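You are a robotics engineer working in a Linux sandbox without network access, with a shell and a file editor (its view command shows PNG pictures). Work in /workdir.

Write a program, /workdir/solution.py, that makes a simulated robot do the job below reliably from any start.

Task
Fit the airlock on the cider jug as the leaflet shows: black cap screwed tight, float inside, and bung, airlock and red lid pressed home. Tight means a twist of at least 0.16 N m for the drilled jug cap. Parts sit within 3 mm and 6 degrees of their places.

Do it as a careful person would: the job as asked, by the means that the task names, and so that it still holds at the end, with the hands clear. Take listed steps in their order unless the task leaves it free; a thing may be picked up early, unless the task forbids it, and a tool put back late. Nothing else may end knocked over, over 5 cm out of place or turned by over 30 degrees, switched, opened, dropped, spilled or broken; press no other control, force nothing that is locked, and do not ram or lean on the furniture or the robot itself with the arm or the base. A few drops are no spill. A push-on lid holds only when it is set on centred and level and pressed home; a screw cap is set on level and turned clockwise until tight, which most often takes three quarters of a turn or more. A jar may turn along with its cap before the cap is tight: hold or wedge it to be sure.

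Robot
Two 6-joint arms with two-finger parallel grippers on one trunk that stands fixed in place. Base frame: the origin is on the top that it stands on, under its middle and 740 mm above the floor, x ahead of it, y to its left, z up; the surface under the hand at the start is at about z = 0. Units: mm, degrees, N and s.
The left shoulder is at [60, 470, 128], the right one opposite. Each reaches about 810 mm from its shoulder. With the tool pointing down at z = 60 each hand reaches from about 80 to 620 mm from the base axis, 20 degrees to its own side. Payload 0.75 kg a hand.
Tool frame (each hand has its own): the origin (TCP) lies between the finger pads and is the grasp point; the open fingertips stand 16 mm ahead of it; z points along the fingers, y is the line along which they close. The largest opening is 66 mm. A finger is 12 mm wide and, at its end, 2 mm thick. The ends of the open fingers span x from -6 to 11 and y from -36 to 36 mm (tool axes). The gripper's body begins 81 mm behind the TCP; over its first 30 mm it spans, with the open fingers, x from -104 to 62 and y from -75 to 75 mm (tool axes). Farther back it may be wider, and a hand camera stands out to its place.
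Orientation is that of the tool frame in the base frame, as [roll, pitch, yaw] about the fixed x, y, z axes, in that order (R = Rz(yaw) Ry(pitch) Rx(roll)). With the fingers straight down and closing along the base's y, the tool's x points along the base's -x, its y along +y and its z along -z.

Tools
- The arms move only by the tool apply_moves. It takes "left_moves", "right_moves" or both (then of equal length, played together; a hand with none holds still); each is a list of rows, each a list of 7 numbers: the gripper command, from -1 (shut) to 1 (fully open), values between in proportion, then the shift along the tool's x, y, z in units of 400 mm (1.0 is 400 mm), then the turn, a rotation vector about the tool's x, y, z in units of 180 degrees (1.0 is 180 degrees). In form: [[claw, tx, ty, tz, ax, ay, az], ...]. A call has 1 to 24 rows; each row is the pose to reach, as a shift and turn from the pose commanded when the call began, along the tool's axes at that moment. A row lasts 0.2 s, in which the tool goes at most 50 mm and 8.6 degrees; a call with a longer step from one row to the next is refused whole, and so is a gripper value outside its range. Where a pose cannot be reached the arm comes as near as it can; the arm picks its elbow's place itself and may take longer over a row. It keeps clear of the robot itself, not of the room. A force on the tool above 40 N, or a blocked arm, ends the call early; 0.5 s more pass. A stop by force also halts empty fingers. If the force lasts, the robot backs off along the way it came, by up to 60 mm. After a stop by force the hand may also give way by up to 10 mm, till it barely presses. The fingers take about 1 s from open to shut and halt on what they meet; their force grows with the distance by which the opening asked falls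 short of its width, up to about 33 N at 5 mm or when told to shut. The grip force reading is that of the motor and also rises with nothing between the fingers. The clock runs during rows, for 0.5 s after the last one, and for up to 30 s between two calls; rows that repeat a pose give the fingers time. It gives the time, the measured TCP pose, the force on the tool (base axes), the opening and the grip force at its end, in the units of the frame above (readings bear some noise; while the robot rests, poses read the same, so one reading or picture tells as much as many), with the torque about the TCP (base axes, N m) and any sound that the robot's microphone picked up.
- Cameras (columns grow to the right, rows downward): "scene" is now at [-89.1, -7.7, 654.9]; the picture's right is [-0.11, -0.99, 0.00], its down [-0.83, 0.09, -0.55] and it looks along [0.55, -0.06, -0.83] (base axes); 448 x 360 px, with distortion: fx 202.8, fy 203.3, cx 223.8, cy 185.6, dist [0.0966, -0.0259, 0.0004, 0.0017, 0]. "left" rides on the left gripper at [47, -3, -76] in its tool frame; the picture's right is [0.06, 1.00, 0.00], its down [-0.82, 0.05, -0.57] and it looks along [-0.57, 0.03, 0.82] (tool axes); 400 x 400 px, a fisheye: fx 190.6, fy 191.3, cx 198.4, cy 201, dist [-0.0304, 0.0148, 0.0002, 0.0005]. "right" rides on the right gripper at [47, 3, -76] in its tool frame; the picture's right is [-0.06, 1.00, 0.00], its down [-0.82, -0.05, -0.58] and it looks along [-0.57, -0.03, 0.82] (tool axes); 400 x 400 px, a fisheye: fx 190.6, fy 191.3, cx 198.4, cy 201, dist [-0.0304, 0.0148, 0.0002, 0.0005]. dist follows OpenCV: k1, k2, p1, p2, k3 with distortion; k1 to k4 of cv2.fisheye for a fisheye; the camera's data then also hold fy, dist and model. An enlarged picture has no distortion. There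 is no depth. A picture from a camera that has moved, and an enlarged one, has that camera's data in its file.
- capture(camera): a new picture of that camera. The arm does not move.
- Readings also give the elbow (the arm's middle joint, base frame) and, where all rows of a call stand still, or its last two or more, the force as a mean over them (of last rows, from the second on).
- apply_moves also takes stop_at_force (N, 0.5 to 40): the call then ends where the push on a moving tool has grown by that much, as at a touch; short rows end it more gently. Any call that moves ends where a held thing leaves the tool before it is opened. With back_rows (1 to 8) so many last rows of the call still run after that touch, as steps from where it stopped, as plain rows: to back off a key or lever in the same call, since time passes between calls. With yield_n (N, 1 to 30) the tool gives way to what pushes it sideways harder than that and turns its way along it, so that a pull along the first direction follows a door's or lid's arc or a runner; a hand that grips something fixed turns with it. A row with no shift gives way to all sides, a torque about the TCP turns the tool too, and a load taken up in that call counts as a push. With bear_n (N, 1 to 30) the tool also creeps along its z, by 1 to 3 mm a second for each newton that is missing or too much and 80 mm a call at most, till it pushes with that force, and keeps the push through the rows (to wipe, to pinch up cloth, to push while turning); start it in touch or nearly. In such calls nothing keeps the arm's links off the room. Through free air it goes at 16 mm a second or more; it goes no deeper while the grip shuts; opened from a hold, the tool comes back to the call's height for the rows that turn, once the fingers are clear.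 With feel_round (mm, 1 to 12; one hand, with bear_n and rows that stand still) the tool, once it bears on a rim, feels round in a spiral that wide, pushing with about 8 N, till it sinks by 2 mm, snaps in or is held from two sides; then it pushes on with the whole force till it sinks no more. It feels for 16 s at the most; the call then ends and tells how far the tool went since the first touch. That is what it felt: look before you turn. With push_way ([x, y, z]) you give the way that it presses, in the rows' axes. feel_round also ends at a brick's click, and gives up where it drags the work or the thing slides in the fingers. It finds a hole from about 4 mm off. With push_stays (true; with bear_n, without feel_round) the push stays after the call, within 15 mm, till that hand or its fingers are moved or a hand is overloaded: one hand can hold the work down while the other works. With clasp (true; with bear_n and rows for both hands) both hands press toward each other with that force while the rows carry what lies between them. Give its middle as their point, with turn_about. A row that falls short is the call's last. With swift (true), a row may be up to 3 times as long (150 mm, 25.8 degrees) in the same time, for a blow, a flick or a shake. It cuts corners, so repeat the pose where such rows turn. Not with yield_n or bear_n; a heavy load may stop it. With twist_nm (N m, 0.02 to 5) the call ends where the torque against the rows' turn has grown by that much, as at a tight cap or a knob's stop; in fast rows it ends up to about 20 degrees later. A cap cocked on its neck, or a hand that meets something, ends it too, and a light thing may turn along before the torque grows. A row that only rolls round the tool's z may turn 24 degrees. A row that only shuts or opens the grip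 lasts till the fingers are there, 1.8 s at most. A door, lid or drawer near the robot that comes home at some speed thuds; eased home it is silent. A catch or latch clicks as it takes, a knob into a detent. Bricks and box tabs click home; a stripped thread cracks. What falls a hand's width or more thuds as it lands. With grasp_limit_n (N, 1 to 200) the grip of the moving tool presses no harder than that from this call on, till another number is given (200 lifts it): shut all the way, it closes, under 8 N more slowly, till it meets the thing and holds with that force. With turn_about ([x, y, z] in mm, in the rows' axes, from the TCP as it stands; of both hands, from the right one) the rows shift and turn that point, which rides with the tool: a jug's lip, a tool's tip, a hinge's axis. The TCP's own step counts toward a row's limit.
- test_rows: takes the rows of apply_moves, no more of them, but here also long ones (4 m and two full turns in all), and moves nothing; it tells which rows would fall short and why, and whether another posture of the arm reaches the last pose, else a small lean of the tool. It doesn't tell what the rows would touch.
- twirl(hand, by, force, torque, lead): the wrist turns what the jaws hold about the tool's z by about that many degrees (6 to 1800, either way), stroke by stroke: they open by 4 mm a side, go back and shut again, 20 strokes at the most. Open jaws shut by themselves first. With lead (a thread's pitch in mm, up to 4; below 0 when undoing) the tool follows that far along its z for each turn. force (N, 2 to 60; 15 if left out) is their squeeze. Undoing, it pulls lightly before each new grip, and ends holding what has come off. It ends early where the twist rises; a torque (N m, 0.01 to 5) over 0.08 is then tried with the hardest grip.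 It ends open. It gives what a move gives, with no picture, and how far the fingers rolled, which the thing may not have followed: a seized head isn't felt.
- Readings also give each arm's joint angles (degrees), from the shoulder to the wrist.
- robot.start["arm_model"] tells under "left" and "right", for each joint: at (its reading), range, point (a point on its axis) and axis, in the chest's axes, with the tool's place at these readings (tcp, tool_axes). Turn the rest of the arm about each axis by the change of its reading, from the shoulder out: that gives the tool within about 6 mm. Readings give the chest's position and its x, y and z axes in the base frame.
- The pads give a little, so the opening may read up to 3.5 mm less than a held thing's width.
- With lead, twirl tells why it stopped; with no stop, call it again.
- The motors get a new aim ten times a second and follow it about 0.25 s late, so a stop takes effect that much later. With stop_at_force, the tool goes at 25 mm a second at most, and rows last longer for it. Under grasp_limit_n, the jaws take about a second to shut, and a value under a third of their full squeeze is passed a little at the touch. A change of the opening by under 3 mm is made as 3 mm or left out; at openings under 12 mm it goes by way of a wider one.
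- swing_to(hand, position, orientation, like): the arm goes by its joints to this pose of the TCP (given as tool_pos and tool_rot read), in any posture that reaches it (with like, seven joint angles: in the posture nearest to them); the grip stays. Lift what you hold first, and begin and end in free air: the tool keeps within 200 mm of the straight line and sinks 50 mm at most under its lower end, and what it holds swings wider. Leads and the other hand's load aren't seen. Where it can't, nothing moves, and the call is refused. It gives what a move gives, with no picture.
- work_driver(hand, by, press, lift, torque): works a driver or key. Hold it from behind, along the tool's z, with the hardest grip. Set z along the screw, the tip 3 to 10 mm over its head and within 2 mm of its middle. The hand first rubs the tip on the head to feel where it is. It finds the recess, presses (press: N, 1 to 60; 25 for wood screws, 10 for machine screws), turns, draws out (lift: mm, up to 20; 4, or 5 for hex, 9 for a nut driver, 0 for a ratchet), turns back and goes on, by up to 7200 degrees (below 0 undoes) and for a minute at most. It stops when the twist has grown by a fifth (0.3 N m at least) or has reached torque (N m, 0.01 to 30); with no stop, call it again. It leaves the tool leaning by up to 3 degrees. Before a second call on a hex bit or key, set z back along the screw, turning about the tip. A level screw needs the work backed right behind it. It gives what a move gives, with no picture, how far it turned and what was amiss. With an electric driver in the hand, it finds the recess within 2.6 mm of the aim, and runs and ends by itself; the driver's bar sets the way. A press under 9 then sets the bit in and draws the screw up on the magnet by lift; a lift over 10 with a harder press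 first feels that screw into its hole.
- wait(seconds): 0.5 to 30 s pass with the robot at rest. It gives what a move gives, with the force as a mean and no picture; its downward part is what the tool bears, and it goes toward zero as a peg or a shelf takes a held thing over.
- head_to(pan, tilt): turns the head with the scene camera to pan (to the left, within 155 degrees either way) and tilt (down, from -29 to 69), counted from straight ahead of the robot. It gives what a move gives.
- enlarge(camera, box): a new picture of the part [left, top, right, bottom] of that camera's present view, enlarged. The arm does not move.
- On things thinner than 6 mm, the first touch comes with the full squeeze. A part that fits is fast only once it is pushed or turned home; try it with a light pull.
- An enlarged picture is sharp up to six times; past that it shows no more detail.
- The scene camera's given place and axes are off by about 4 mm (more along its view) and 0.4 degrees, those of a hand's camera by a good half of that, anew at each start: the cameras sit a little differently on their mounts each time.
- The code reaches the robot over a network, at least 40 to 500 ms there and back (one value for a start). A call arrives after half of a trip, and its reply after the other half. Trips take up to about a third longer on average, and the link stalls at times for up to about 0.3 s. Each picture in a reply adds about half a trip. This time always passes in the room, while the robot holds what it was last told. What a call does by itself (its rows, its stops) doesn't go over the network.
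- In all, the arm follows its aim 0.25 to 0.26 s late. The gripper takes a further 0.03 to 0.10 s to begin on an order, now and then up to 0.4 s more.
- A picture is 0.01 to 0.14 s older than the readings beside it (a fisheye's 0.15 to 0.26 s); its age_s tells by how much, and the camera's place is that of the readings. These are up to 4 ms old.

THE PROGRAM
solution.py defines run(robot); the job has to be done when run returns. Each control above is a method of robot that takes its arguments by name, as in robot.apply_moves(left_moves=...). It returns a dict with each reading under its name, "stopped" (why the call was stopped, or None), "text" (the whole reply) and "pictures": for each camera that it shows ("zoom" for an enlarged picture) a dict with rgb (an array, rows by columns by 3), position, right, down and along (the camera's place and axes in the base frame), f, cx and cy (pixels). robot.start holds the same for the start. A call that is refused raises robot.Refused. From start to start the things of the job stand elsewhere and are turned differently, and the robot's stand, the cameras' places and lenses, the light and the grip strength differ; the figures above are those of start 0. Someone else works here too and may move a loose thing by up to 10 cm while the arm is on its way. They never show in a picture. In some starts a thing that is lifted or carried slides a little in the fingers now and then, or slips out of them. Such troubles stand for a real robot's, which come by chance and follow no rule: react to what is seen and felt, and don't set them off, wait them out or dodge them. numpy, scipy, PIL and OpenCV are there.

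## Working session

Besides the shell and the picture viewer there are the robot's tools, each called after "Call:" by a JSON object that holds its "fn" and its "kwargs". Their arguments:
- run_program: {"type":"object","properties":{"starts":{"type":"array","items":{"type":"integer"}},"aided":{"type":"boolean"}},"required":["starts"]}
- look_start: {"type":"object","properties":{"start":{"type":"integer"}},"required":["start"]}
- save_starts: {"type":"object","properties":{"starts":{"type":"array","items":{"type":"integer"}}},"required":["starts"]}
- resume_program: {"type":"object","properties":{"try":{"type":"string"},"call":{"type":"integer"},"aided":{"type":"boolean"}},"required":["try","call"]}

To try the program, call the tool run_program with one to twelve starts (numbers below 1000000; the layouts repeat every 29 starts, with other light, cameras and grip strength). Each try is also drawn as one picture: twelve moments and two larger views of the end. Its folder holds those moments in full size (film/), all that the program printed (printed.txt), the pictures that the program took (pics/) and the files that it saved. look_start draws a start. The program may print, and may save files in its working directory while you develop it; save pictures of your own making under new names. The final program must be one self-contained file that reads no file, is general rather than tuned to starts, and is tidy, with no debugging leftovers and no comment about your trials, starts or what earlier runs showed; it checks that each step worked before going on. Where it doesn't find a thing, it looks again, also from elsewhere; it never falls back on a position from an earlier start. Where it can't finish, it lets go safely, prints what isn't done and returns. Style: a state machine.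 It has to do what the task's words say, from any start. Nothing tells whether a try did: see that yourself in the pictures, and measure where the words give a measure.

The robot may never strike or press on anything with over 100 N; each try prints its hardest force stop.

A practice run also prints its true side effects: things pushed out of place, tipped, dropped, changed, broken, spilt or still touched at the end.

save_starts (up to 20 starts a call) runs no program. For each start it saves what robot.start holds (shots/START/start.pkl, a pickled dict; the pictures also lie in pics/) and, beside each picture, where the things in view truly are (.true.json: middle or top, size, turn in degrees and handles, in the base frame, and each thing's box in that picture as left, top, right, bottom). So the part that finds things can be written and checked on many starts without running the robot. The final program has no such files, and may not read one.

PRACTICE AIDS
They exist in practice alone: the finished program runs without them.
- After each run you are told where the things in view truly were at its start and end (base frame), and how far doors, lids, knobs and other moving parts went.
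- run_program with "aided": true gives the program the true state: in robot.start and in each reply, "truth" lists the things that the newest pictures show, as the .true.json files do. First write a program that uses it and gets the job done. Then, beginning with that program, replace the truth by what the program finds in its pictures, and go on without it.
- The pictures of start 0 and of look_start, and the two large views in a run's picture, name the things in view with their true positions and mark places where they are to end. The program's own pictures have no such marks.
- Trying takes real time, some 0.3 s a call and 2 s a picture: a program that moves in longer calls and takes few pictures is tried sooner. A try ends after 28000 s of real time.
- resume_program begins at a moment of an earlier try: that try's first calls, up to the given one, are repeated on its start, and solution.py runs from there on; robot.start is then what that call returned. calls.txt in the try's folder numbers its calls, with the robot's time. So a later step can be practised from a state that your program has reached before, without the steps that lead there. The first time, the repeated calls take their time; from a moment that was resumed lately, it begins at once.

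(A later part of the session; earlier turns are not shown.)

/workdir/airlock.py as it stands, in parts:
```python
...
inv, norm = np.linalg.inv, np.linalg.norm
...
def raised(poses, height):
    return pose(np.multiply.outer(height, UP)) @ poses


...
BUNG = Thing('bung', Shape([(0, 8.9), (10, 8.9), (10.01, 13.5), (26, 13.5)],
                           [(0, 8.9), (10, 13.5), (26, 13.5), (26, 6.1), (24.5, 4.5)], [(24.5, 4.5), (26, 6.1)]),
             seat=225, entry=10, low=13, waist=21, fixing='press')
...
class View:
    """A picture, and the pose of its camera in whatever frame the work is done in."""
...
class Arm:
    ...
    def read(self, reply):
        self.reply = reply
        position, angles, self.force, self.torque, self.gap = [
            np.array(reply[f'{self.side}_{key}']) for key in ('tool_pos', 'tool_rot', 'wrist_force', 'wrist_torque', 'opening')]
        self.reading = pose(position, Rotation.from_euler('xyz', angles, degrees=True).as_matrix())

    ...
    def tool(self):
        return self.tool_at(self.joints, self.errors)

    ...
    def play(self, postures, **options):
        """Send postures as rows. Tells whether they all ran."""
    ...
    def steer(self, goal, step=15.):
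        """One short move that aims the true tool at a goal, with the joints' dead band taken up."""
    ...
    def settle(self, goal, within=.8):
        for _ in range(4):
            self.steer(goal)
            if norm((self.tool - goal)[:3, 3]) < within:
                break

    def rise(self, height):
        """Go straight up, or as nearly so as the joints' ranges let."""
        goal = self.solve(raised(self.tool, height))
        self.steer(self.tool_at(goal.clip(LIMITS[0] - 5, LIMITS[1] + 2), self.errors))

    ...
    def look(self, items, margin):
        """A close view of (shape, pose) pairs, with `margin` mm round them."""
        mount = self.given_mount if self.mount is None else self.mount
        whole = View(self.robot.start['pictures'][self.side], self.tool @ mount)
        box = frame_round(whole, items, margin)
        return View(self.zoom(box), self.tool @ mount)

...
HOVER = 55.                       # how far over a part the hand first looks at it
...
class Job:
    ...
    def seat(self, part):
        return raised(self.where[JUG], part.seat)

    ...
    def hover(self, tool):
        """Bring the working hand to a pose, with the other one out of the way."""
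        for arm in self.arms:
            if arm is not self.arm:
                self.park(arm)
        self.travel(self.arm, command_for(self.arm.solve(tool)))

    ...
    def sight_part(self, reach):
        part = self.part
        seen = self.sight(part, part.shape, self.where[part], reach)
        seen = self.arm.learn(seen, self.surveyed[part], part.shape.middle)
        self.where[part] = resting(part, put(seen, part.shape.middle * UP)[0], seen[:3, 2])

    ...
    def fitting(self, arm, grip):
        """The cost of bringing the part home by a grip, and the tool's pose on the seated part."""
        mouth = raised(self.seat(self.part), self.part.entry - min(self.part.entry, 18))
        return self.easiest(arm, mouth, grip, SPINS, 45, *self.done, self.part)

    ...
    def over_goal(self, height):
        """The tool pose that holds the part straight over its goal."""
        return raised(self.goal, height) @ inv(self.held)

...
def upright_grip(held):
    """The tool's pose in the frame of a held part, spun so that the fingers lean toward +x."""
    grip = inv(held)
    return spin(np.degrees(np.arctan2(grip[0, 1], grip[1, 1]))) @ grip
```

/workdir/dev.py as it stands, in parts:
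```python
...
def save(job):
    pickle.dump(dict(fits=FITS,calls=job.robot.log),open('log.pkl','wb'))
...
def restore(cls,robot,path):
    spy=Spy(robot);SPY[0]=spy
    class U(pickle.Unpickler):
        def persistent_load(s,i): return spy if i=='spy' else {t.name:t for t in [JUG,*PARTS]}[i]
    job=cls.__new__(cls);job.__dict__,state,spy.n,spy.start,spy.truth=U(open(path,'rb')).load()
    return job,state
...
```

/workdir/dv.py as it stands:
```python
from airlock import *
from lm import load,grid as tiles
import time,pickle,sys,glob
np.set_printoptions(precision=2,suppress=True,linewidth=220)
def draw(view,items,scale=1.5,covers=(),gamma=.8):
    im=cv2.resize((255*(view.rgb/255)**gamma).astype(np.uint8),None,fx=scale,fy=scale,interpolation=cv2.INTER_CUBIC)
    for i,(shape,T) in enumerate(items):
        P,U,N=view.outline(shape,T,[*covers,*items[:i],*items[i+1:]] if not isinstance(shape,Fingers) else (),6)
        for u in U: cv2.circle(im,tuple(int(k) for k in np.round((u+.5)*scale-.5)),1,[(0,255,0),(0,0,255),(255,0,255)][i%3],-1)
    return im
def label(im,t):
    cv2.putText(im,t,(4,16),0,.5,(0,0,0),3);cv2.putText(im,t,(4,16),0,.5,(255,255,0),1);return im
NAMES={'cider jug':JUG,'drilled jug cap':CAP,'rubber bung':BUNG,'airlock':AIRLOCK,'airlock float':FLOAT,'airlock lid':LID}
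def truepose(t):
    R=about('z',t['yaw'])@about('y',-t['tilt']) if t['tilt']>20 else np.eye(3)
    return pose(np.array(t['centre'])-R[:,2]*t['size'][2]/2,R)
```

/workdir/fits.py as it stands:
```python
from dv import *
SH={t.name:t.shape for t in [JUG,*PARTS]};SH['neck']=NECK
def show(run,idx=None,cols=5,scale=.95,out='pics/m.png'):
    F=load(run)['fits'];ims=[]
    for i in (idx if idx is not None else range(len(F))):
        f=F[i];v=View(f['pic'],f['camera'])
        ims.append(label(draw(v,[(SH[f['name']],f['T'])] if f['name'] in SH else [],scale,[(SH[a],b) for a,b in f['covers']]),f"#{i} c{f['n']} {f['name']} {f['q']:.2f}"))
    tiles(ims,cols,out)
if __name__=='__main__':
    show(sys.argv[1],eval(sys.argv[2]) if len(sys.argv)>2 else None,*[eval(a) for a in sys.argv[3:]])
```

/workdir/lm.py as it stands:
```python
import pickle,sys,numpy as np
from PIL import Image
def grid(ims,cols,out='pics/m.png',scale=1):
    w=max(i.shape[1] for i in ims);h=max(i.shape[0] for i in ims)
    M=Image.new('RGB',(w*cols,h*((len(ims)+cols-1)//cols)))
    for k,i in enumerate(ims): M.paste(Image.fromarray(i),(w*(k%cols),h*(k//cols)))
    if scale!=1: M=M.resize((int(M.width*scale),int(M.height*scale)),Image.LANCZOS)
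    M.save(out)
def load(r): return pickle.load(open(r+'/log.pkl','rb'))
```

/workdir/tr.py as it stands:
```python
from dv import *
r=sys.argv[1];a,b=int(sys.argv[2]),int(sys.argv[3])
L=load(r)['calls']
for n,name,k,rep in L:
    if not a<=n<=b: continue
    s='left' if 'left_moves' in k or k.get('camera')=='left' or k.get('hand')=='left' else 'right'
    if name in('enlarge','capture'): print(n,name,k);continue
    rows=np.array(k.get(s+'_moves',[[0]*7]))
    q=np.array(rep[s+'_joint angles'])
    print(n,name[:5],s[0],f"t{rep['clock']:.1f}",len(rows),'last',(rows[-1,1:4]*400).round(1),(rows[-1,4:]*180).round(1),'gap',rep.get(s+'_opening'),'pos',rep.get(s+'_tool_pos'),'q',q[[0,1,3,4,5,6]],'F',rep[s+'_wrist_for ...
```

```bash
cd /workdir; sed -n '/c1[2-9][0-9]/,$p' runs/013_start8/printed.txt | grep -v "^ 0\.\|twists" | cut -c1-170 | head -150; python3 fits.py runs/013_start8 "range(10,41)" 8 .62
```

```text
> plan     r c120 t170 gap 62.3 F [-6.8 -8.6 -6.4] T [ 0.07 -0.11 -0.01] q [ 54.  20.  54.  -1. 107. 118.]
> pick     r c120 t170 gap 62.3 F [-6.8 -8.6 -6.4] T [ 0.07 -0.11 -0.01] q [ 54.  20.  54.  -1. 107. 118.]
   fit#10 bung q=0.89 shift [-1.3 -1.8  1.6] tilt [-0.2 -0.1 -0. ]
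   fit#11 bung q=0.85 shift [0.3 0.5 0.7] tilt [ 0.3 -0.  -0. ]
   fit#12 bung q=0.43 shift [-2.5  7.9  3.2] tilt [-2.7 -2.1 -0.1]
> carry    r c132 t189 gap 18.4 F [ 0.2  1.4 -5.1] T [0.12 0.   0.03] q [ 82.  39.  67.  26.  43. -44.] off [-239.8  283.6 -163.3]
   fit#13 black cap q=0.78 shift [1.2 0.7 1.6] tilt [ 0.2 -1.  -0. ]
> set_on   r c134 t194 gap 22.1 F [ 0.1  1.6 -3.9] T [-0.04 -0.09 -0.14] q [ 37.  19.  62.  38. 104. -85.] off [-0.4  0.6 29.3]
   fit#14 bung q=0.77 shift [ 3.8 -6.8 -1.8] tilt [ 3.1  3.  -0.3]
   fit#15 black cap q=0.95 shift [-1.2  0.3 -0.4] tilt [ 0.2 -0.2 -0. ]
   fit#16 black cap q=0.92 shift [ 1.2 -0.2 -0.8] tilt [ 0.2 -0.2 -0. ]
> press    r c152 t213 gap 24.1 F [6.6 9.6 5.1] T [0.   0.12 0.14] q [ 37.  15.  74.  38.  94. -94.] off [-0.6  0.8  1.5]
  bear32   r c153 t214 gap 24.1 F [-5.4 -0.4  6.6] T [0.01 0.22 0.09] q [ 37.  14.  74.  38.  93. -94.] off [-0.3  1.   1.5]
  bear32   r c154 t216 gap 24.1 F [-3.   0.4 13.2] T [ 0.05  0.   -0.07] q [ 37.  14.  75.  38.  93. -94.] off [-0.2  1.2  1.4]
  bear32   r c155 t217 gap 24.1 F [-2.6  0.3 20.6] T [ 0.06  0.02 -0.07] q [ 37.  15.  74.  38.  93. -94.] off [-0.3  1.   1.3]
   !! call 156 ['heard: snap']
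  bear32   r c156 t218 gap 24.1 F [-1.3 -0.5 26.5] T [ 0.03  0.02 -0.08] q [ 37.  15.  74.  38.  93. -94.] off [-0.7  1.2  0.4]
  bear32   r c157 t219 gap 24.2 F [ 3.4  5.4 35.7] T [-0.18  0.18  0.01] q [ 37.  15.  74.  38.  93. -94.] off [-0.6  1.2  0.3]
  bear32   r c158 t221 gap 24.2 F [-3.1  0.3 29.5] T [-0.1  -0.04 -0.01] q [ 37.  15.  75.  38.  93. -94.] off [-0.6  1.2  0.4]
  bear32   r c159 t222 gap 24.2 F [ 4.2  2.9 35.4] T [-0.25  0.1   0.07] q [ 37.  15.  75.  38.  93. -94.] off [-0.7  1.2  0.3]
  bear32   r c160 t223 gap 24.2 F [ 4.1  2.9 34. ] T [-0.35  0.17  0.27] q [ 37.  14.  75.  38.  93. -94.] off [-0.6  1.3  0.2]
  bear32   r c161 t224 gap 24.2 F [ 0.3  0.9 29.1] T [-0.22  0.23  0.31] q [ 37.  14.  75.  38.  93. -94.] off [-0.6  1.4  0.2]
  bear32   r c162 t225 gap 24.2 F [-4.8 -2.5 29. ] T [0.   0.27 0.26] q [ 37.  15.  75.  38.  93. -94.] off [-0.6  1.4  0.2]
  bear32   r c163 t226 gap 24.2 F [ 0.9  0.7 34.3] T [-0.15  0.13  0.32] q [ 37.  15.  75.  38.  93. -94.] off [-0.6  1.4  0.2]
  bear32   r c164 t228 gap 24.2 F [-1.7 -1.1 28.9] T [-0.13  0.03  0.12] q [ 37.  14.  75.  38.  93. -94.] off [-0.5  1.4  0.2]
  bear32   r c165 t229 gap 24.2 F [-1.5 -0.4 32.4] T [-0.12  0.15  0.17] q [ 37.  14.  75.  38.  93. -94.] off [-0.5  1.4  0.2]
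  bear0    r c166 t230 gap 24.2 F [-0.2  0.1 23.8] T [-0.03  0.19  0.46] q [ 37.  15.  75.  38.  93. -94.] off [-0.6  1.4  0.1]
  bear0    r c167 t231 gap 24.2 F [ 1.3  0.5 19.2] T [-0.08  0.23  0.45] q [ 37.  15.  75.  38.  93. -94.] off [-0.6  1.4 -0. ]
  bear0    r c168 t232 gap 24.2 F [-0.9  1.5 10.7] T [-0.02  0.17  0.15] q [ 37.  14.  75.  38.  93. -94.] off [-0.5  1.5 -0.1]
  bear0    r c169 t234 gap 24.2 F [-2.4 -0.1  2.1] T [0.04 0.08 0.28] q [ 37.  14.  75.  38.  93. -94.] off [-0.5  1.5 -0.1]
  bear0    r c170 t235 gap 24.2 F [-2.7  0.4 -0.1] T [0.01 0.02 0.03] q [ 37.  14.  75.  38.  93. -94.] off [-0.5  1.5 -0.1]
> inspect  r c172 t237 gap 47.2 F [-9.  -6.  -5.6] T [ 0.   -0.17  0.03] q [ 37.  15.  68.  38.  98. -90.]
   truth fitted [('er jug', [319.0, -105.0, 116.0], 38.0, 0), ('r bung', [319.0, -105.0, 238.0], 107.0, 0)]
   fit#17 bung q=0.79 shift [-0.  -0.5  0.7] tilt [-0.2  0.4 -0. ]
   seen proud 0.921495428349175
> plan     r c174 t237 gap 47.2 F [-9.  -6.  -5.6] T [ 0.   -0.17  0.03] q [ 37.  15.  69.  38.  98. -90.]
> pick     l c174 t237 gap 66.0 F [ 3.4 -0.1  4.6] T [-0.09  0.03  0.11] q [ 29. -35.  95.   0. 105.  -1.]
   fit#18 airlock q=0.90 shift [-2.7 -5.5  6.8] tilt [-1.   0.9 -1.5]
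   fit#19 airlock q=0.90 shift [ 1.8  0.7 -0.1] tilt [-0.3  0.3 -0.7]
   fit#20 airlock q=0.82 shift [ 0.7  0.5 -0.7] tilt [ 0.3 -0.4  1.3]
> carry    l c188 t262 gap 34.3 F [-0.4 -0.2 -5. ] T [-0.13 -0.06  0.01] q [-60.  18.  99. -34.  67. -94.] off [-183.7  121.7 -155.1]
   fit#21 bung q=0.86 shift [ 0.6  4.8 -5.6] tilt [ 0.4 -0.8 -0. ]
> set_on   l c190 t267 gap 34.3 F [-1.9  5.2 -1.4] T [0.04 0.17 0.07] q [-71.  20.  58.  25.  45. -31.] off [-1.3 -1.7 57.6]
   fit#22 airlock q=0.78 shift [-0.8  1.1  0.3] tilt [ 3.5 -3.5 -0.1]
   fit#23 bung q=0.85 shift [ 0.6  1.6 -1. ] tilt [ 0.4 -0.4 -0. ]
   fit#24 bung q=0.82 shift [-0.5 -0.1  0.1] tilt [ 0.4 -0.1 -0. ]
> press    l c215 t296 gap 34.2 F [1.2 4.5 5.5] T [ 0.06 -0.01 -0.06] q [-72.  18.  75.  42.  31. -49.] off [ 0.9 -0.1  0.5]
  bear32   l c216 t297 gap 34.2 F [ 2.3 -0.3 12.5] T [-0.09 -0.12 -0.03] q [-72.  18.  75.  42.  32. -49.] off [0.7 0.  0.1]
   !! call 217 ['heard: snap']
  bear32   l c217 t298 gap 34.2 F [ 2.6 -4.6 21. ] T [0.17 0.08 0.23] q [-72.  18.  75.  42.  32. -50.] off [ 1.4  0.2 -0.9]
  bear32   l c218 t300 gap 34.2 F [ 1.9  0.  25.7] T [-0.39 -0.11 -0.08] q [-72.  18.  75.  42.  32. -50.] off [ 1.5  0.1 -1.1]
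  bear32   l c219 t301 gap 34.2 F [ 1.7 -3.6 30.2] T [-0.32 -0.02  0.31] q [-72.  18.  75.  42.  32. -50.] off [ 1.6  0.1 -1.1]
  bear0    l c220 t302 gap 34.2 F [ 1.2 -3.8 24.5] T [ 0.12 -0.22  0.51] q [-72.  18.  75.  42.  32. -50.] off [ 1.5  0.2 -1. ]
  bear0    l c221 t303 gap 34.2 F [ 1.2  0.6 16.6] T [0.03 0.02 0.39] q [-72.  18.  75.  42.  32. -49.] off [ 1.4  0.2 -0.9]
  bear0    l c222 t304 gap 34.2 F [-0.8  4.6  7.8] T [-0.03 -0.04  0.2 ] q [-72.  18.  75.  42.  32. -50.] off [ 1.4  0.1 -0.8]
  bear0    l c223 t305 gap 34.2 F [ 1.5 -4.6  7. ] T [ 0.14 -0.02  0.6 ] q [-71.  18.  75.  42.  31. -50.] off [ 1.7 -0.4 -0.6]
  bear0    l c224 t307 gap 34.2 F [ 1.2 -2.6  2.2] T [0.32 0.17 0.55] q [-71.  18.  75.  42.  31. -50.] off [ 1.7 -0.6 -0.6]
  bear0    l c225 t308 gap 34.2 F [ 2.2  0.  -0.2] T [0.26 0.22 0.3 ] q [-71.  18.  75.  42.  31. -50.] off [ 1.7 -0.7 -0.6]
> inspect  l c227 t311 gap 56.2 F [-1.   3.3 -4.2] T [-0.16  0.   -0.05] q [-72.  18.  69.  36.  35. -43.]
   truth fitted [('er jug', [319.0, -105.0, 116.0], 38.0, 0), ('irlock', [319.0, -105.0, 282.0], 121.0, 0)]
   fit#25 airlock q=0.71 shift [ 1.7 -2.  -0.3] tilt [ 0.   0.2 -0. ]
   seen proud -1.3098457145925124
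> plan     l c229 t311 gap 56.2 F [-1.   3.3 -4.2] T [-0.16  0.   -0.05] q [-72.  18.  69.  35.  35. -42.]
> pick     r c229 t311 gap 47.2 F [3.8 0.1 5.8] T [0.01 0.19 0.06] q [-30. -35.  95.  -0. 105.  -0.]
   fit#26 float q=0.98 shift [ 2.1 -1.3  2.3] tilt [-1.1 -0.2 -0. ]
   fit#27 float q=0.85 shift [ 0.1  0.2 -0.6] tilt [-0.5  0.  -0. ]
   fit#28 float q=0.90 shift [ 2.2  0.6 -2.4] tilt [ 1.5  0.6 -0. ]
> carry    r c240 t332 gap 23.3 F [ 1.2  1.4 -5.5] T [0.16 0.03 0.08] q [ 99.   5. 119. -49.  61. 105.] off [-190.     6.5 -177.3]
   fit#29 airlock q=0.89 shift [-1.2 -1.4 -0.7] tilt [-0.1 -0.1 -0. ]
> set_on   r c242 t337 gap 23.3 F [-4.6 -5.8 -6.4] T [ 0.05  0.05 -0.05] q [51. -4. 70.  4. 76. -9.] off [-0.3 -1.7 78. ]
   fit#30 float q=0.76 shift [ 0.4  0.2 -0.2] tilt [-0.4  0.3 -0. ]
   fit#31 airlock q=0.91 shift [ 0.3  0.4 -0.2] tilt [ 0.1 -0.1 -0. ]
   fit#32 airlock q=0.89 shift [ 0.1  0.3 -0.1] tilt [ 0.  -0.1 -0. ]
> let_in   r c255 t351 gap 23.3 F [4.  3.9 4.7] T [-0.09  0.11 -0.03] q [ 51.  -6.  78.   5.  70. -10.] off [-0.8 -0.3 48.9]
> inspect  r c261 t359 gap 44.3 F [-4.4 -4.6 -7.5] T [ 0.11 -0.09  0.07] q [ 51.  -6.  77.   6.  71. -10.]
   truth fitted [('er jug', [318.0, -108.0, 116.0], 36.0, 0), (' float', [316.0, -110.0, 301.0], 75.0, 0)]
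   seen proud 0
> plan     r c262 t359 gap 44.3 F [-4.4 -4.6 -7.5] T [ 0.11 -0.09  0.07] q [ 51.  -6.  77.   6.  71. -10.]
> pick     r c262 t359 gap 44.3 F [-4.4 -4.6 -7.5] T [ 0.11 -0.09  0.07] q [ 51.  -6.  77.   6.  71. -10.]
   fit#33 red lid q=0.99 shift [ 3.7 -0.8 -2.3] tilt [ 0.1  0.  -0. ]
   fit#34 red lid q=0.95 shift [0.7 1.  0.3] tilt [ 0.5  0.2 -0. ]
   fit#35 red lid q=0.81 shift [-0.3  0.   1.1] tilt [ 1.8 -0.1 -0. ]
> carry    r c273 t375 gap 40.9 F [-0.1  0.2 -4.5] T [0.13 0.04 0.07] q [106.  -3. 133. -33.  74. 131.] off [-227.7 -122.3 -227. ]
   fit#36 airlock q=0.91 shift [-0.9  0.7  1.4] tilt [ 0.  -0.2 -0. ]
> set_on   r c275 t380 gap 40.9 F [-5.1 -4.9 -6.4] T [ 0.07 -0.09 -0.11] q [52. -3. 71.  4. 78. -9.] off [-2.1 -1.9 40.9]
   fit#37 red lid q=0.78 shift [-0.  -0.3  0.1] tilt [ 0.   0.1 -0. ]
   fit#38 airlock q=0.89 shift [-0.  -0.6 -0.1] tilt [ 0.  -0.2 -0. ]
   fit#39 airlock q=0.84 shift [ 0.2  0.2 -0.1] tilt [-0.  -0.2 -0. ]
> press    r c292 t399 gap 40.9 F [-3.3 -4.1 -0.4] T [ 0.04  0.   -0.02] q [ 52.  -4.  81.   4.  70. -10.] off [-0.4  0.2  1.4]
  bear32   r c293 t400 gap 40.9 F [ 1.8  1.6 11.9] T [-0.03  0.06  0.02] q [ 52.  -4.  81.   4.  70. -10.] off [0.1 0.7 0.8]
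   !! call 294 ['heard: snap']
  bear32   r c294 t402 gap 40.9 F [ 0.2 -0.9 14.3] T [ 0.22 -0.28  0.01] q [ 52.  -4.  81.   4.  70. -10.] off [ 0.2 -0.1  0.1]
  bear32   r c295 t403 gap 40.9 F [ 2.6  3.9 27.5] T [ 0.02 -0.09  0.04] q [ 52.  -4.  81.   4.  70. -10.] off [-0.  -0.1  0.1]
  bear32   r c296 t404 gap 40.9 F [ 0.  -2.1 24.5] T [ 0.37 -0.28  0.09] q [ 52.  -4.  81.   4.  70. -10.] off [ 0.3 -0.4 -0.1]
  bear32   r c297 t405 gap 40.9 F [ 2.2  3.  32.2] T [ 0.05 -0.17  0.08] q [ 52.  -4.  81.   4.  70. -10.] off [ 0.2 -0.6 -1.7]
  bear32   r c298 t406 gap 40.8 F [-1.4 -2.4 26.6] T [ 0.44 -0.45  0.02] q [ 52.  -4.  81.   4.  70. -10.] off [ 0.2 -0.6 -2.2]
  bear32   r c299 t408 gap 40.8 F [ 0.  -1.1 30.3] T [ 0.53 -0.52  0.02] q [ 52.  -4.  81.   4.  70. -10.] off [ 0.  -1.  -3.2]
  bear32   r c300 t409 gap 40.8 F [-0.8 -0.2 31.7] T [ 0.51 -0.54  0.  ] q [ 52.  -4.  81.   4.  70. -10.] off [-0.2 -1.  -3.5]
  bear0    r c301 t410 gap 39.7 F [-3.5 -4.  17.5] T [ 0.32 -0.32 -0.01] q [ 52.  -3.  82.   4.  71. -10.] off [ -1.1  -1.8 -14.6]
  bear0    r c302 t411 gap 39.7 F [-2.8 -3.2 10.9] T [ 0.28 -0.28  0.01] q [ 52.  -3.  82.   4.  71. -10.] off [ -1.1  -1.8 -14.7]
  bear0    r c303 t412 gap 39.7 F [-1.6 -2.   5.4] T [ 0.24 -0.04  0.01] q [ 52.  -3.  82.   4.  71. -10.] off [ -1.   -1.8 -14.7]
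  bear0    r c304 t414 gap 39.7 F [-3.  -2.3  2.5] T [ 0.18 -0.12 -0.01] q [ 52.  -3.  82.   4.  71. -10.] off [ -1.2  -1.7 -14.7]
  bear0    r c305 t415 gap 39.7 F [ 1.1 -1.1  2.2] T [0.09 0.01 0.05] q [ 52.  -3.  82.   4.  71. -10.] off [ -0.9  -1.6 -14.7]
  bear0    r c306 t416 gap 39.7 F [1.4 1.4 2.4] T [-0.07 -0.08  0.04] q [ 52.  -3.  82.   4.  71. -10.] off [ -1.   -1.6 -14.8]
  bear0    r c307 t417 gap 39.7 F [4.3 4.  4.1] T [-0.19  0.16  0.08] q [ 52.  -3.  82.   4.  71. -10.] off [ -1.   -1.6 -14.8]
  bear0    r c308 t418 gap 39.7 F [-1.9 -4.4 -7.7] T [ 0.12 -0.03  0.02] q [ 52.  -3.  82.   4.  71. -10.] off [ -1.   -1.5 -14.7]
  bear0    r c309 t419 gap 39.7 F [1.5 2.8 5.3] T [-0.22  0.09 -0.06] q [ 52.  -3.  82.   4.  71. -10.] off [ -0.9  -1.5 -14.8]
  bear0    r c310 t420 gap 39.7 F [-3.8 -5.1 -7.3] T [0.11 0.04 0.04] q [ 52.  -3.  82.   4.  71. -10.] off [ -0.8  -1.5 -14.7]
  bear0    r c311 t422 gap 39.7 F [0.2 2.  0.1] T [ 0.15 -0.17  0.  ] q [ 52.  -3.  82.   4.  71. -10.] off [ -1.1  -1.9 -14.7]
> inspect  r c313 t424 gap 61.7 F [-3.6 -6.  -5.7] T [ 0.1  -0.04  0.09] q [ 52.  -2.  74.   4.  78. -10.]
   truth fitted [('er jug', [318.0, -108.0, 116.0], 36.0, 0), ('ck lid', [318.0, -108.0, 326.0], 15.0, 0)]
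   fit#40 red lid q=0.88 shift [-0.1  0.6  3.5] tilt [-0.   1.6 -0. ]
   seen proud -0.07726358583266801
> plan     r c315 t424 gap 61.7 F [-3.6 -6.  -5.7] T [ 0.1  -0.04  0.09] q [52. -2. 74.  4. 78. -9.]
> finish   r c315 t424 gap 61.7 F [-3.6 -6.  -5.7] T [ 0.1  -0.04  0.09] q [52. -2. 74.  4. 78. -9.]
```

View /workdir/pics/m.png

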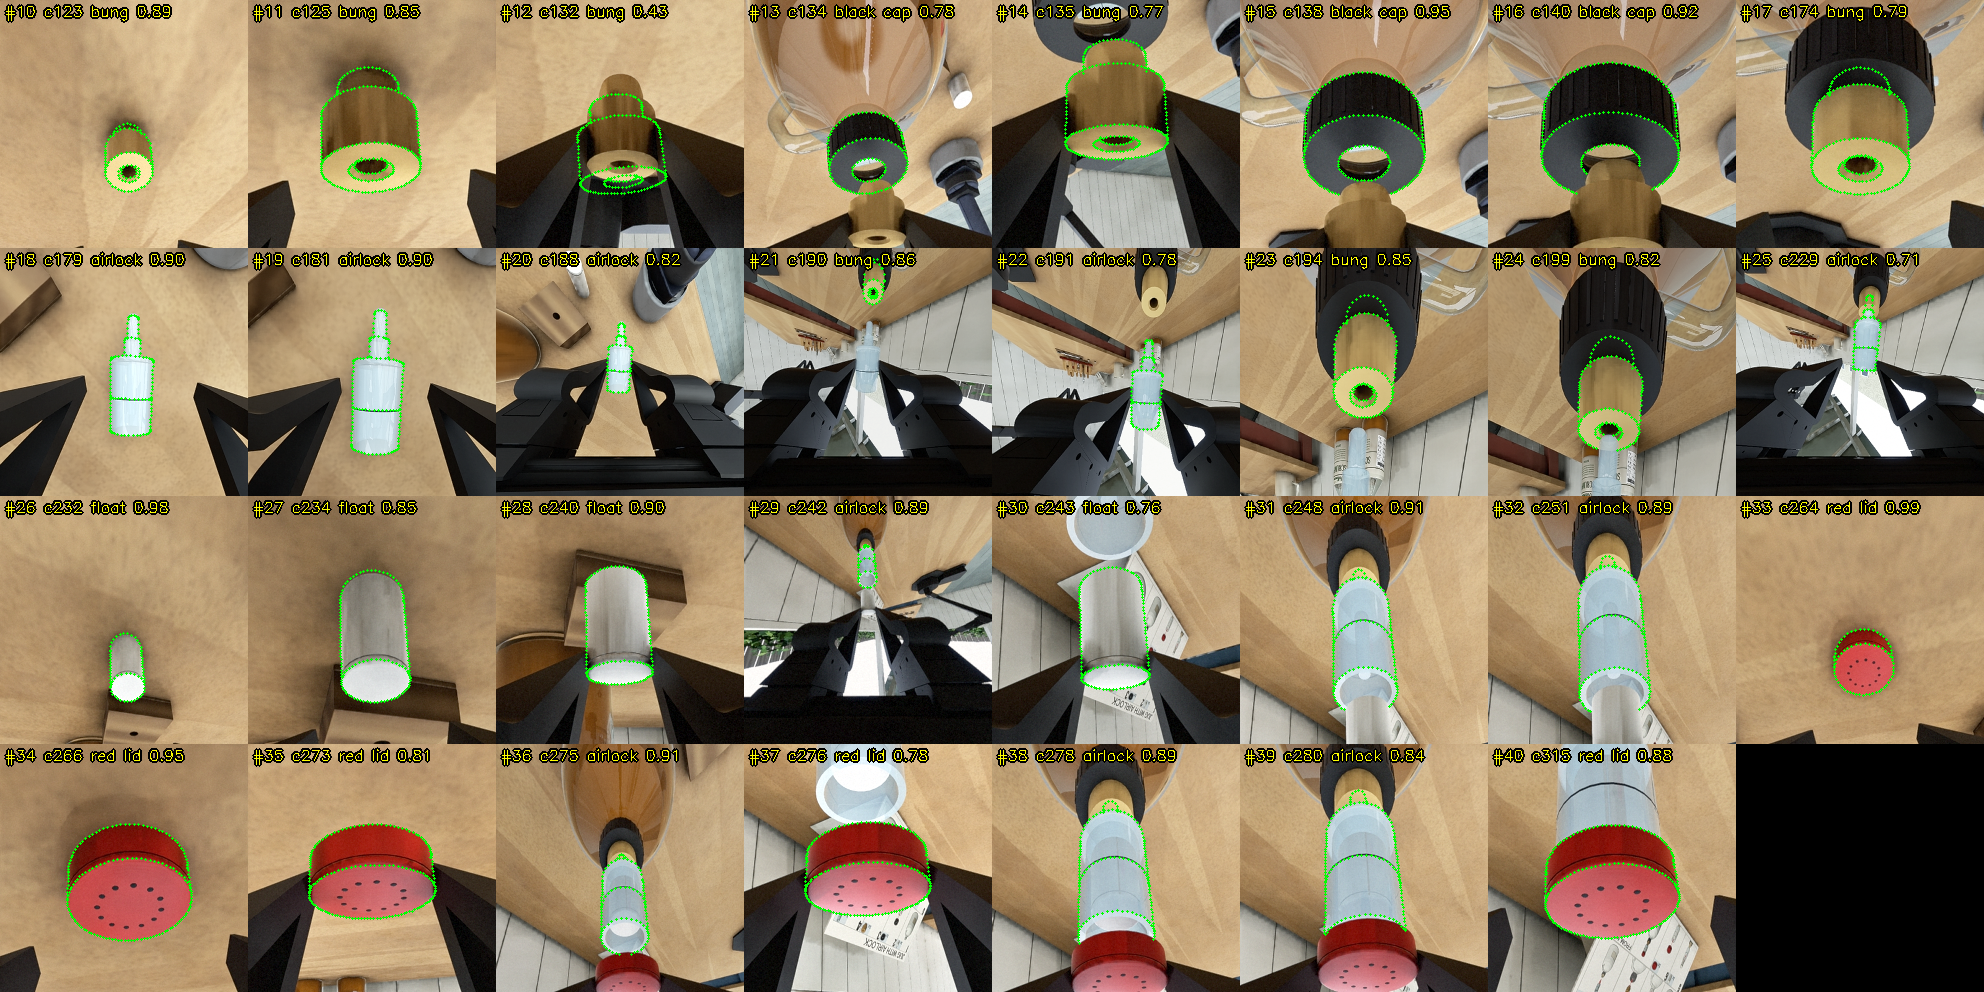

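```bash
cd /workdir; python3 - <<'E'
from fits import *
ims=[]
for r,i in (('013_start8',12),('013_start8',14),('013_start1',13),('013_start3',16),('013_start25',12)):
    f=load('runs/'+r)['fits'][i];v=View(f['pic'],f['camera'])
    ims.append(draw(v,[],1.,gamma=.55))
for r,i in (('013_start8',12),('013_start8',14),('013_start1',13),('013_start3',16),('013_start25',12)):
    f=load('runs/'+r)['fits'][i];v=View(f['pic'],f['camera'])
    ims.append(draw(v,[(BUNG.shape,f['guess'])],1.,gamma=.55))
tiles(ims,5)
E
python3 tr.py runs/013_start8 125 153 | cut -c1-120; for s in 1 3 25; do python3 tr.py runs/013_start$s 1 400 | tail -4 | cut -c1-150; done; grep -n "jug" runs/013_start8/printed.txt | head -3
```

```text
125 enlarge {'camera': 'right', 'box': [143, 90, 250, 197]}
126 apply r t182.2 3 last [ 5.8 -2.8 15.9] [ 0.4 -1.2 -0.4] gap 47.3 pos [86.6, 164.8, 23.5] q [ 82.1  44.2  69.5  30.6 
127 apply r t183.3 2 last [ -5.2  -4.7 -14. ] [ 0.8 -0.6  0.3] gap 47.3 pos [89.0, 162.5, 22.5] q [ 81.8  44.   69.8  30
128 apply r t184.5 2 last [-11.2   2.1  -3. ] [ 0.4 -1.1 -0.4] gap 47.3 pos [89.2, 164.7, 28.1] q [ 82.   43.6  69.5  29
129 apply r t185.7 2 last [21.1  5.5 16.8] [-1.3  2.1  0.4] gap 47.3 pos [87.0, 163.8, 25.1] q [ 82.2  43.7  70.   30.3 
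130 apply r t187.2 1 last [-0.  0.  0.] [ 0. -0. -0.] gap 18.4 pos [86.2, 163.4, 23.9] q [ 82.2  43.8  70.1  30.5  36.2 
131 apply r t189.2 5 last [-48.2  -3.9 -59.1] [ 1.3 -1.3 -0.7] gap 18.4 pos [87.0, 162.5, 76.4] q [ 82.2  39.7  66.8  25
132 enlarge {'camera': 'right', 'box': [134, 104, 263, 233]}
133 apply r t193.5 14 last [ 156.6 -120.6 -373.3] [-16.3   2.9 -12. ] gap 22.1 pos [329.1, -119.3, 279.0] q [ 37.   19.1
134 enlarge {'camera': 'right', 'box': [118, 42, 271, 195]}
135 enlarge {'camera': 'right', 'box': [139, 120, 260, 241]}
136 apply r t195.7 2 last [-2.3  0.5 15.2] [ 3.4 -1.5 -4.1] gap 24.2 pos [325.1, -115.1, 273.5] q [ 37.2  15.7  68.6  38
137 apply r t196.8 2 last [-0.9  0.6  0.1] [ 0.3  0.1 -0.2] gap 24.2 pos [324.0, -114.6, 273.9] q [ 37.2  15.3  69.2  38
138 enlarge {'camera': 'right', 'box': [140, 58, 257, 175]}
139 apply r t198.5 2 last [7.3 0.4 7.1] [-0.2  0.5  0.1] gap 24.2 pos [322.7, -114.9, 265.5] q [ 37.4  15.1  71.   38.1 
140 enlarge {'camera': 'right', 'box': [141, 71, 254, 184]}
141 apply r t200.2 2 last [11.4 -4.5  6.5] [-0.7 -0.4  1.3] gap 24.2 pos [323.9, -114.8, 262.0] q [ 37.3  15.1  71.5  38
142 apply r t201.4 2 last [-2.8 -1.5 -4. ] [ 0.4 -0.2 -0.5] gap 24.2 pos [325.0, -115.7, 261.8] q [ 37.   15.4  71.4  38
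143 apply r t202.6 2 last [-10.5   3.8  -4.9] [ 0.7  0.2 -1. ] gap 24.2 pos [324.5, -115.4, 264.7] q [ 37.   15.   71.4 
144 apply r t203.8 2 last [ 5.7 -2.3  8. ] [-1.1 -0.1  0.9] gap 24.2 pos [324.2, -114.3, 264.8] q [ 37.2  15.1  71.2  38
145 apply r t205.1 2 last [3.6 2.3 4.3] [-0.8 -0.1  0.2] gap 24.2 pos [323.5, -115.0, 260.5] q [ 37.2  15.3  71.7  38.3 
146 apply r t206.3 2 last [-3.5  1.7 -4.2] [ 1.4  0.1 -0.8] gap 24.2 pos [323.8, -113.9, 258.2] q [ 37.3  15.3  72.2  38
147 apply r t207.4 2 last [ 6.2 -0.1 -1.2] [0.3 0.5 0.3] gap 24.2 pos [323.3, -114.2, 256.8] q [ 37.3  15.2  72.7  38.2 
148 apply r t208.6 2 last [1.9 0.1 1. ] [ 0.  -0.   0.1] gap 24.2 pos [322.9, -114.4, 256.4] q [ 37.3  14.8  73.2  38.3 
149 apply r t209.8 2 last [ 7.2 -2.2  7.2] [-1.3 -0.1  1.4] gap 24.1 pos [323.1, -114.3, 255.0] q [ 37.3  14.9  73.4  38
150 apply r t211.0 2 last [ 1.9 -0.2  1. ] [-0.3  0.1 -0.3] gap 24.1 pos [323.1, -114.2, 252.7] q [ 37.3  15.2  73.4  38
151 apply r t212.2 2 last [-4.2  1.4 -6.4] [ 1.7  0.3 -0.5] gap 24.1 pos [323.2, -114.2, 252.5] q [ 37.3  15.2  73.5  38
152 apply r t213.3 2 last [1.9 0.  1. ] [0.1 0.1 0.2] gap 24.1 pos [323.1, -114.2, 252.5] q [ 37.3  14.8  74.   38.3  93
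153 apply r t214.5 2 last [ 6.8 -3.5  6.6] [-0.2  0.5  0.7] gap 24.1 pos [323.2, -114.0, 252.5] q [ 37.3  14.6  74.3  38
143 apply l t193.4 2 last [-6.2  5.  -5.6] [-0.7 -0.4  1.2] gap 47.2 pos [134.0, -105.5, 36.5] q [ 69.9  46.7  63.2  43.7  68.1 -96.5] F [-2.1, 1.9, -
144 apply l t194.8 1 last [0. 0. 0.] [-0. -0. -0.] gap 18.4 pos [134.7, -106.4, 39.2] q [ 69.9  46.5  63.1  43.7  67.9 -96.5] F [-1.5, 2.2, 0.5]
145 apply l t196.4 5 last [-37.3   2.5 -44. ] [-0.1  0.4  0.2] gap 18.4 pos [135.8, -106.1, 92.4] q [ 69.8  43.   59.1  41.9  73.5 -91.3] F [-0.8, 0.6
146 enlarge {'camera': 'left', 'box': [133, 96, 256, 219]}
166 apply l t198.2 2 last [-4.  1. -4.] [-0.8 -0.7  0.6] gap 47.3 pos [159.6, 132.6, 27.7] q [  53.7    8.1  133.2   62.    42.5 -117.9] F [3.5, -6.5,
167 apply l t199.4 1 last [-0.  0.  0.] [0. 0. 0.] gap 17.7 pos [159.5, 133.0, 27.8] q [  53.6    8.1  133.4   62.3   42.6 -118.7] F [4.3, -4.6, -0.2]
168 apply l t200.9 5 last [-35.4   3.5 -44.5] [-0.5  0.8  0.3] gap 17.7 pos [161.0, 135.2, 79.5] q [  53.6   -0.3  130.4   51.8   48.4 -104.7] F [-1.1
169 enlarge {'camera': 'left', 'box': [138, 107, 263, 231]}
130 apply l t161.1 2 last [-8.5  2.2 -2.9] [ 0.6  0.  -0.3] gap 47.2 pos [311.8, 38.1, 22.8] q [ 73.6  38.1  80.8 -39.7  69.8 111.7] F [2.8, -11.0, -3
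131 apply l t162.3 1 last [0. 0. 0.] [-0. -0.  0.] gap 20.0 pos [312.2, 38.4, 22.4] q [ 73.6  38.   81.1 -39.9  69.4 111.6] F [2.2, -12.0, 0.5]
132 apply l t163.9 5 last [-33.2  -1.8 -45.6] [ 0.4  0.4 -0. ] gap 20.0 pos [311.6, 39.4, 73.5] q [ 73.5  33.5  78.3 -38.   75.3 106.7] F [-1.0, 0.6, 
133 enlarge {'camera': 'left', 'box': [129, 106, 259, 236]}
25:   truth fitted [('er jug', [319.0, -105.0, 116.0], 38.0, 0), ('ug cap', [319.0, -105.0, 227.0], -110.0, 0)]
61:   truth fitted [('er jug', [319.0, -105.0, 116.0], 38.0, 0), ('r bung', [319.0, -105.0, 238.0], 107.0, 0)]
89:   truth fitted [('er jug', [319.0, -105.0, 116.0], 38.0, 0), ('irlock', [319.0, -105.0, 282.0], 121.0, 0)]
```

View /workdir/pics/m.png

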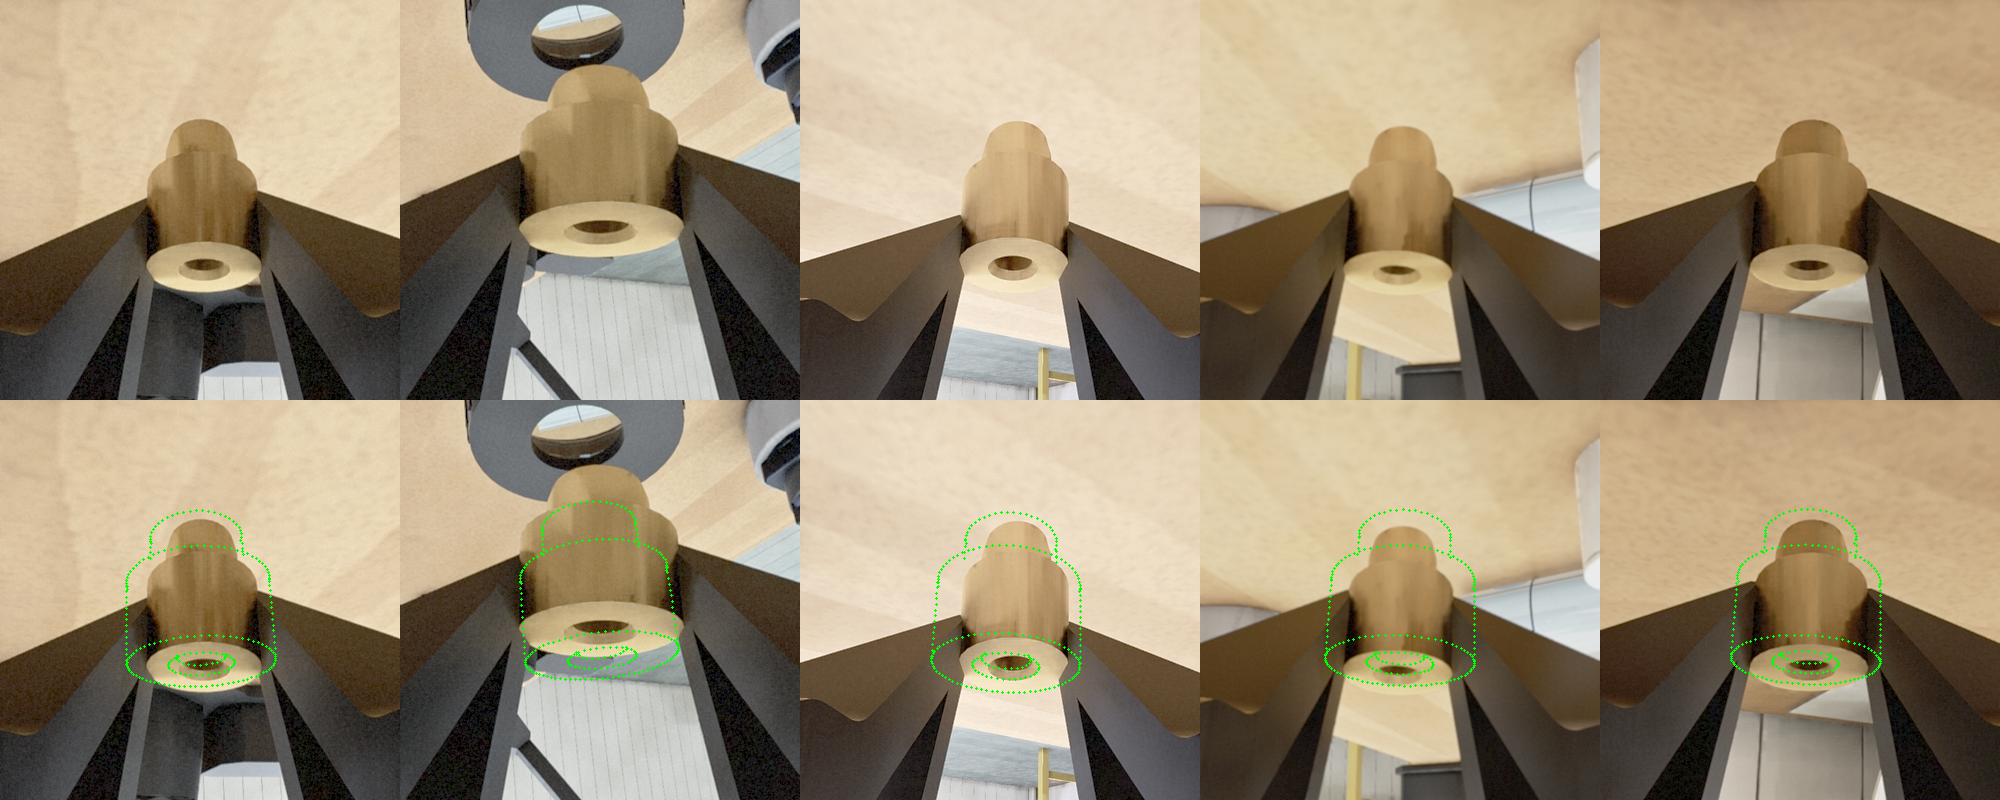

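```bash
cd /workdir; ls runs/013_start25/*.pkl; python3 - <<'E'
from dv import *
L=load('runs/013_start8')['calls']
print([c[3] for c in L if c[0]==156]);print([c[3].keys() for c in L if c[0]==157])
print(set(k for c in L for k in c[3]))
E
cp solution.py exp_full.py
cat > solution.py <<'E'
import sys; sys.path.insert(0,'/workdir')
from dev import *
def run(robot):
    job,state=restore(Job,robot,'/workdir/runs/013_start25/cp_121_pick.pkl');arm=job.arm;r=job.robot;P=[]
    def snap(tag):
        v=arm.look([(BUNG.shape,arm.tool@job.held)],10);P.append((tag,v.picture,v.camera,arm.tool@job.held,arm.gap));print(tag,r.clock,arm.gap,arm.reply['left_finger_force'])
    try:
        arm.opening=job.wide;job.hover(raised(job.where[BUNG]@job.grip,HOVER));job.sight_part(24);arm.steer(raised(job.where[BUNG]@job.grip,26));job.sight_part(8)
        arm.settle(job.where[BUNG]@job.grip);job.held=inv(arm.tool)@job.where[BUNG];arm.opening=0
        arm.play([arm.aim],grasp_limit_n=5);arm.play([arm.aim]*5);snap('5');arm.rise(40);snap('5 up')
        for f in (10,15,22,200):
            arm.play([arm.aim]*4,grasp_limit_n=f);snap(str(f))
        arm.read(r.wait(seconds=12));snap('waited')
        arm.play([arm.aim]*4,grasp_limit_n=8);snap('8 again');arm.play([arm.aim]*4,grasp_limit_n=200);snap('200')
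        cost,grip=job.fitting(arm,upright_grip(job.held));job.goal=job.seat(BUNG)@grip@job.held
        job.hover(job.over_goal(100));snap('h100')
        for h in (70,50,40,30,20): arm.settle(job.over_goal(h),3);snap(f'h{h}')
        arm.settle(job.over_goal(70),3);snap('h70 again')
    finally: pickle.dump(P,open('bung.pkl','wb'));save(job)
E
```

```text
runs/013_start25/cp_012_pick.pkl
runs/013_start25/cp_012_plan.pkl
runs/013_start25/cp_024_carry.pkl
runs/013_start25/cp_026_set_on.pkl
runs/013_start25/cp_045_screw.pkl
runs/013_start25/cp_056_regrip.pkl
runs/013_start25/cp_064_screw.pkl
runs/013_start25/cp_089_regrip.pkl
runs/013_start25/cp_096_screw.pkl
runs/013_start25/cp_119_inspect.pkl
runs/013_start25/cp_121_pick.pkl
runs/013_start25/cp_121_plan.pkl
runs/013_start25/log.pkl
runs/013_start25/tiles.pkl
[{'stopped': None, 'clock': 218.2, 'left_tool_pos': [223.0, 563.9, 362.1], 'left_tool_rot': [179.7, 14.3, -149.9], 'left_wrist_force': [0.2, 0.2, 0.0], 'left_wrist_torque': [0.03, 0.0, 0.03], 'left_opening': 66.0, 'left_finger_force': 0.0, 'left_joint angles': [-29.5, -34.8, 0.0, 95.3, -0.4, 105.2, 0.4], 'left_elbow': [-46.0, 410.1, 408.0], 'right_tool_pos': [322.9, -113.8, 251.4], 'right_tool_rot': [-179.2, 38.4, -47.4], 'right_wrist_force': [-1.3, -0.5, 26.5], 'right_wrist_torque': [0.03, 0.02, -0.08], 'right_opening': 24.1, 'right_finger_force': 33.0, 'right_joint angles': [37.3, 14.7, 0.0, 74.3, 38.3, 93.2, -93.6], 'right_elbow': [166.0, -389.1, 403.0], "right joints allow a turn about the tool's z of": [260.0, -80.0], 'chest position': [0.2, 0.2, 127.8], 'chest axes': [[1.0, 0.0, 0.0003], [0.0, 1.0, -0.0001], [-0.0003, 0.0001, 1.0]], 'head pan, tilt': [-0.1, 56.0], 'heard': 'snap', 'truth': [{'name': 'cider jug', 'centre': [319.0, -105.0, 116.0], 'size': [126.0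, 126.0, 232.0], 'yaw': 38.0, 'tilt': 0, 'foot_top_z': [0.0, 232.0]}, {'name': 'airlock float', 'centre': [127.0, -96.0, 18.0], 'size': [24.0, 24.0, 36.0], 'yaw': 36.0, 'tilt': 0, 'foot_top_z': [0.0, 36.0]}, {'name': 'drilled jug cap', 'centre': [319.0, -105.0, 227.0], 'size': [42.0, 42.0, 16.0], 'yaw': -110.0, 'tilt': 0, 'foot_top_z': [219.0, 235.0]}, {'name': 'rubber bung', 'centre': [319.0, -106.0, 238.0], 'size': [27.0, 27.0, 26.0], 'yaw': 107.0, 'tilt': 1, 'foot_top_z': [225.0, 252.0]}, {'name': 'airlock', 'centre': [168.0, 50.0, 18.0], 'size': [36.0, 36.0, 96.0], 'yaw': -134.0, 'tilt': 90, 'foot_top_z': [0.0, 36.0]}, {'name': 'airlock lid', 'centre': [90.0, -228.0, 7.0], 'size': [42.0, 42.0, 13.0], 'yaw': -49.0, 'tilt': 0, 'foot_top_z': [0.0, 13.0]}, {'name': 'airlock block', 'centre': [200.0, -70.0, 13.0], 'size': [70.0, 70.0, 26.0], 'yaw': -90.0, 'tilt': 0, 'foot_top_z': [0.0, 26.0]}]}]
[dict_keys(['stopped', 'clock', 'left_tool_pos', 'left_tool_rot', 'left_wrist_force', 'left_wrist_torque', 'left_opening', 'left_finger_force', 'left_joint angles', 'left_elbow', 'right_tool_pos', 'right_tool_rot', 'right_wrist_force', 'right_wrist_torque', 'right_opening', 'right_finger_force', 'right_joint angles', 'right_elbow', "right joints allow a turn about the tool's z of", 'chest position', 'chest axes', 'head pan, tilt', 'truth'])]
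{'right_elbow', 'taken', 'left_mean force', '2.25 times; it has an f, cx and cy of its own', '1.36 times; it has an f, cx and cy of its own', 'right_wrist_force', '1.32 times; it has an f, cx and cy of its own', '2.79 times; it has an f, cx and cy of its own', '2.34 times; it has an f, cx and cy of its own', '2.77 times; it has an f, cx and cy of its own', '2.98 times; it has an f, cx and cy of its own', 'right_opening', '2.46 times; it has an f, cx and cy of its own', '1.41 times; it has an f, cx and cy of its own', 'left_finger_force', '1.50 times; it has an f, cx and cy of its own', '3.03 times; it has an f, cx and cy of its own', 'left_wrist_torque', 'left_joint angles', '2.44 times; it has an f, cx and cy of its own', '1.63 times; it has an f, cx and cy of its own', '1.28 times; it has an f, cx and cy of its own', '1.89 times; it has an f, cx and cy of its own', '2.17 times; it has an f, cx and cy of its own', 'right_tool_pos', '3.67 times; it has an f, cx and cy of its own', '1.64 times; it has an f, cx and cy of its own', '1.81 times; it has an f, cx and cy of its own', '2.31 times; it has an f, cx and cy of its own', '1.39 times; it has an f, cx and cy of its own', 'right_joint angles', '3.65 times; it has an f, cx and cy of its own', 'left_opening', '2.24 times; it has an f, cx and cy of its own', '2.19 times; it has an f, cx and cy of its own', '3.17 times; it has an f, cx and cy of its own', '0.49 times; it has an f, cx and cy of its own', 'stopped', '2.96 times; it has an f, cx and cy of its own', 'chest position', 'left_tool_rot', '1.60 times; it has an f, cx and cy of its own', '1.74 times; it has an f, cx and cy of its own', 'right_wrist_torque', '2.74 times; it has an f, cx and cy of its own', '2.67 times; it has an f, cx and cy of its own', '3.44 times;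 it has an f, cx and cy of its own', "left joints allow a turn about the tool's z of", '3.68 times; it has an f, cx and cy of its own', '3.15 times; it has an f, cx and cy of its own', 'right_finger_force', '1.76 times; it has an f, cx and cy of its own', 'left_tool_pos', '1.22 times; it has an f, cx and cy of its own', 'clock', 'left_wrist_force', 'right_tool_rot', '2.57 times; it has an f, cx and cy of its own', 'head pan, tilt', 'right_mean force', '3.69 times; it has an f, cx and cy of its own', '0.61 times; it has an f, cx and cy of its own', 'truth', "right joints allow a turn about the tool's z of", 'heard', 'chest axes', 'left_elbow'}
```

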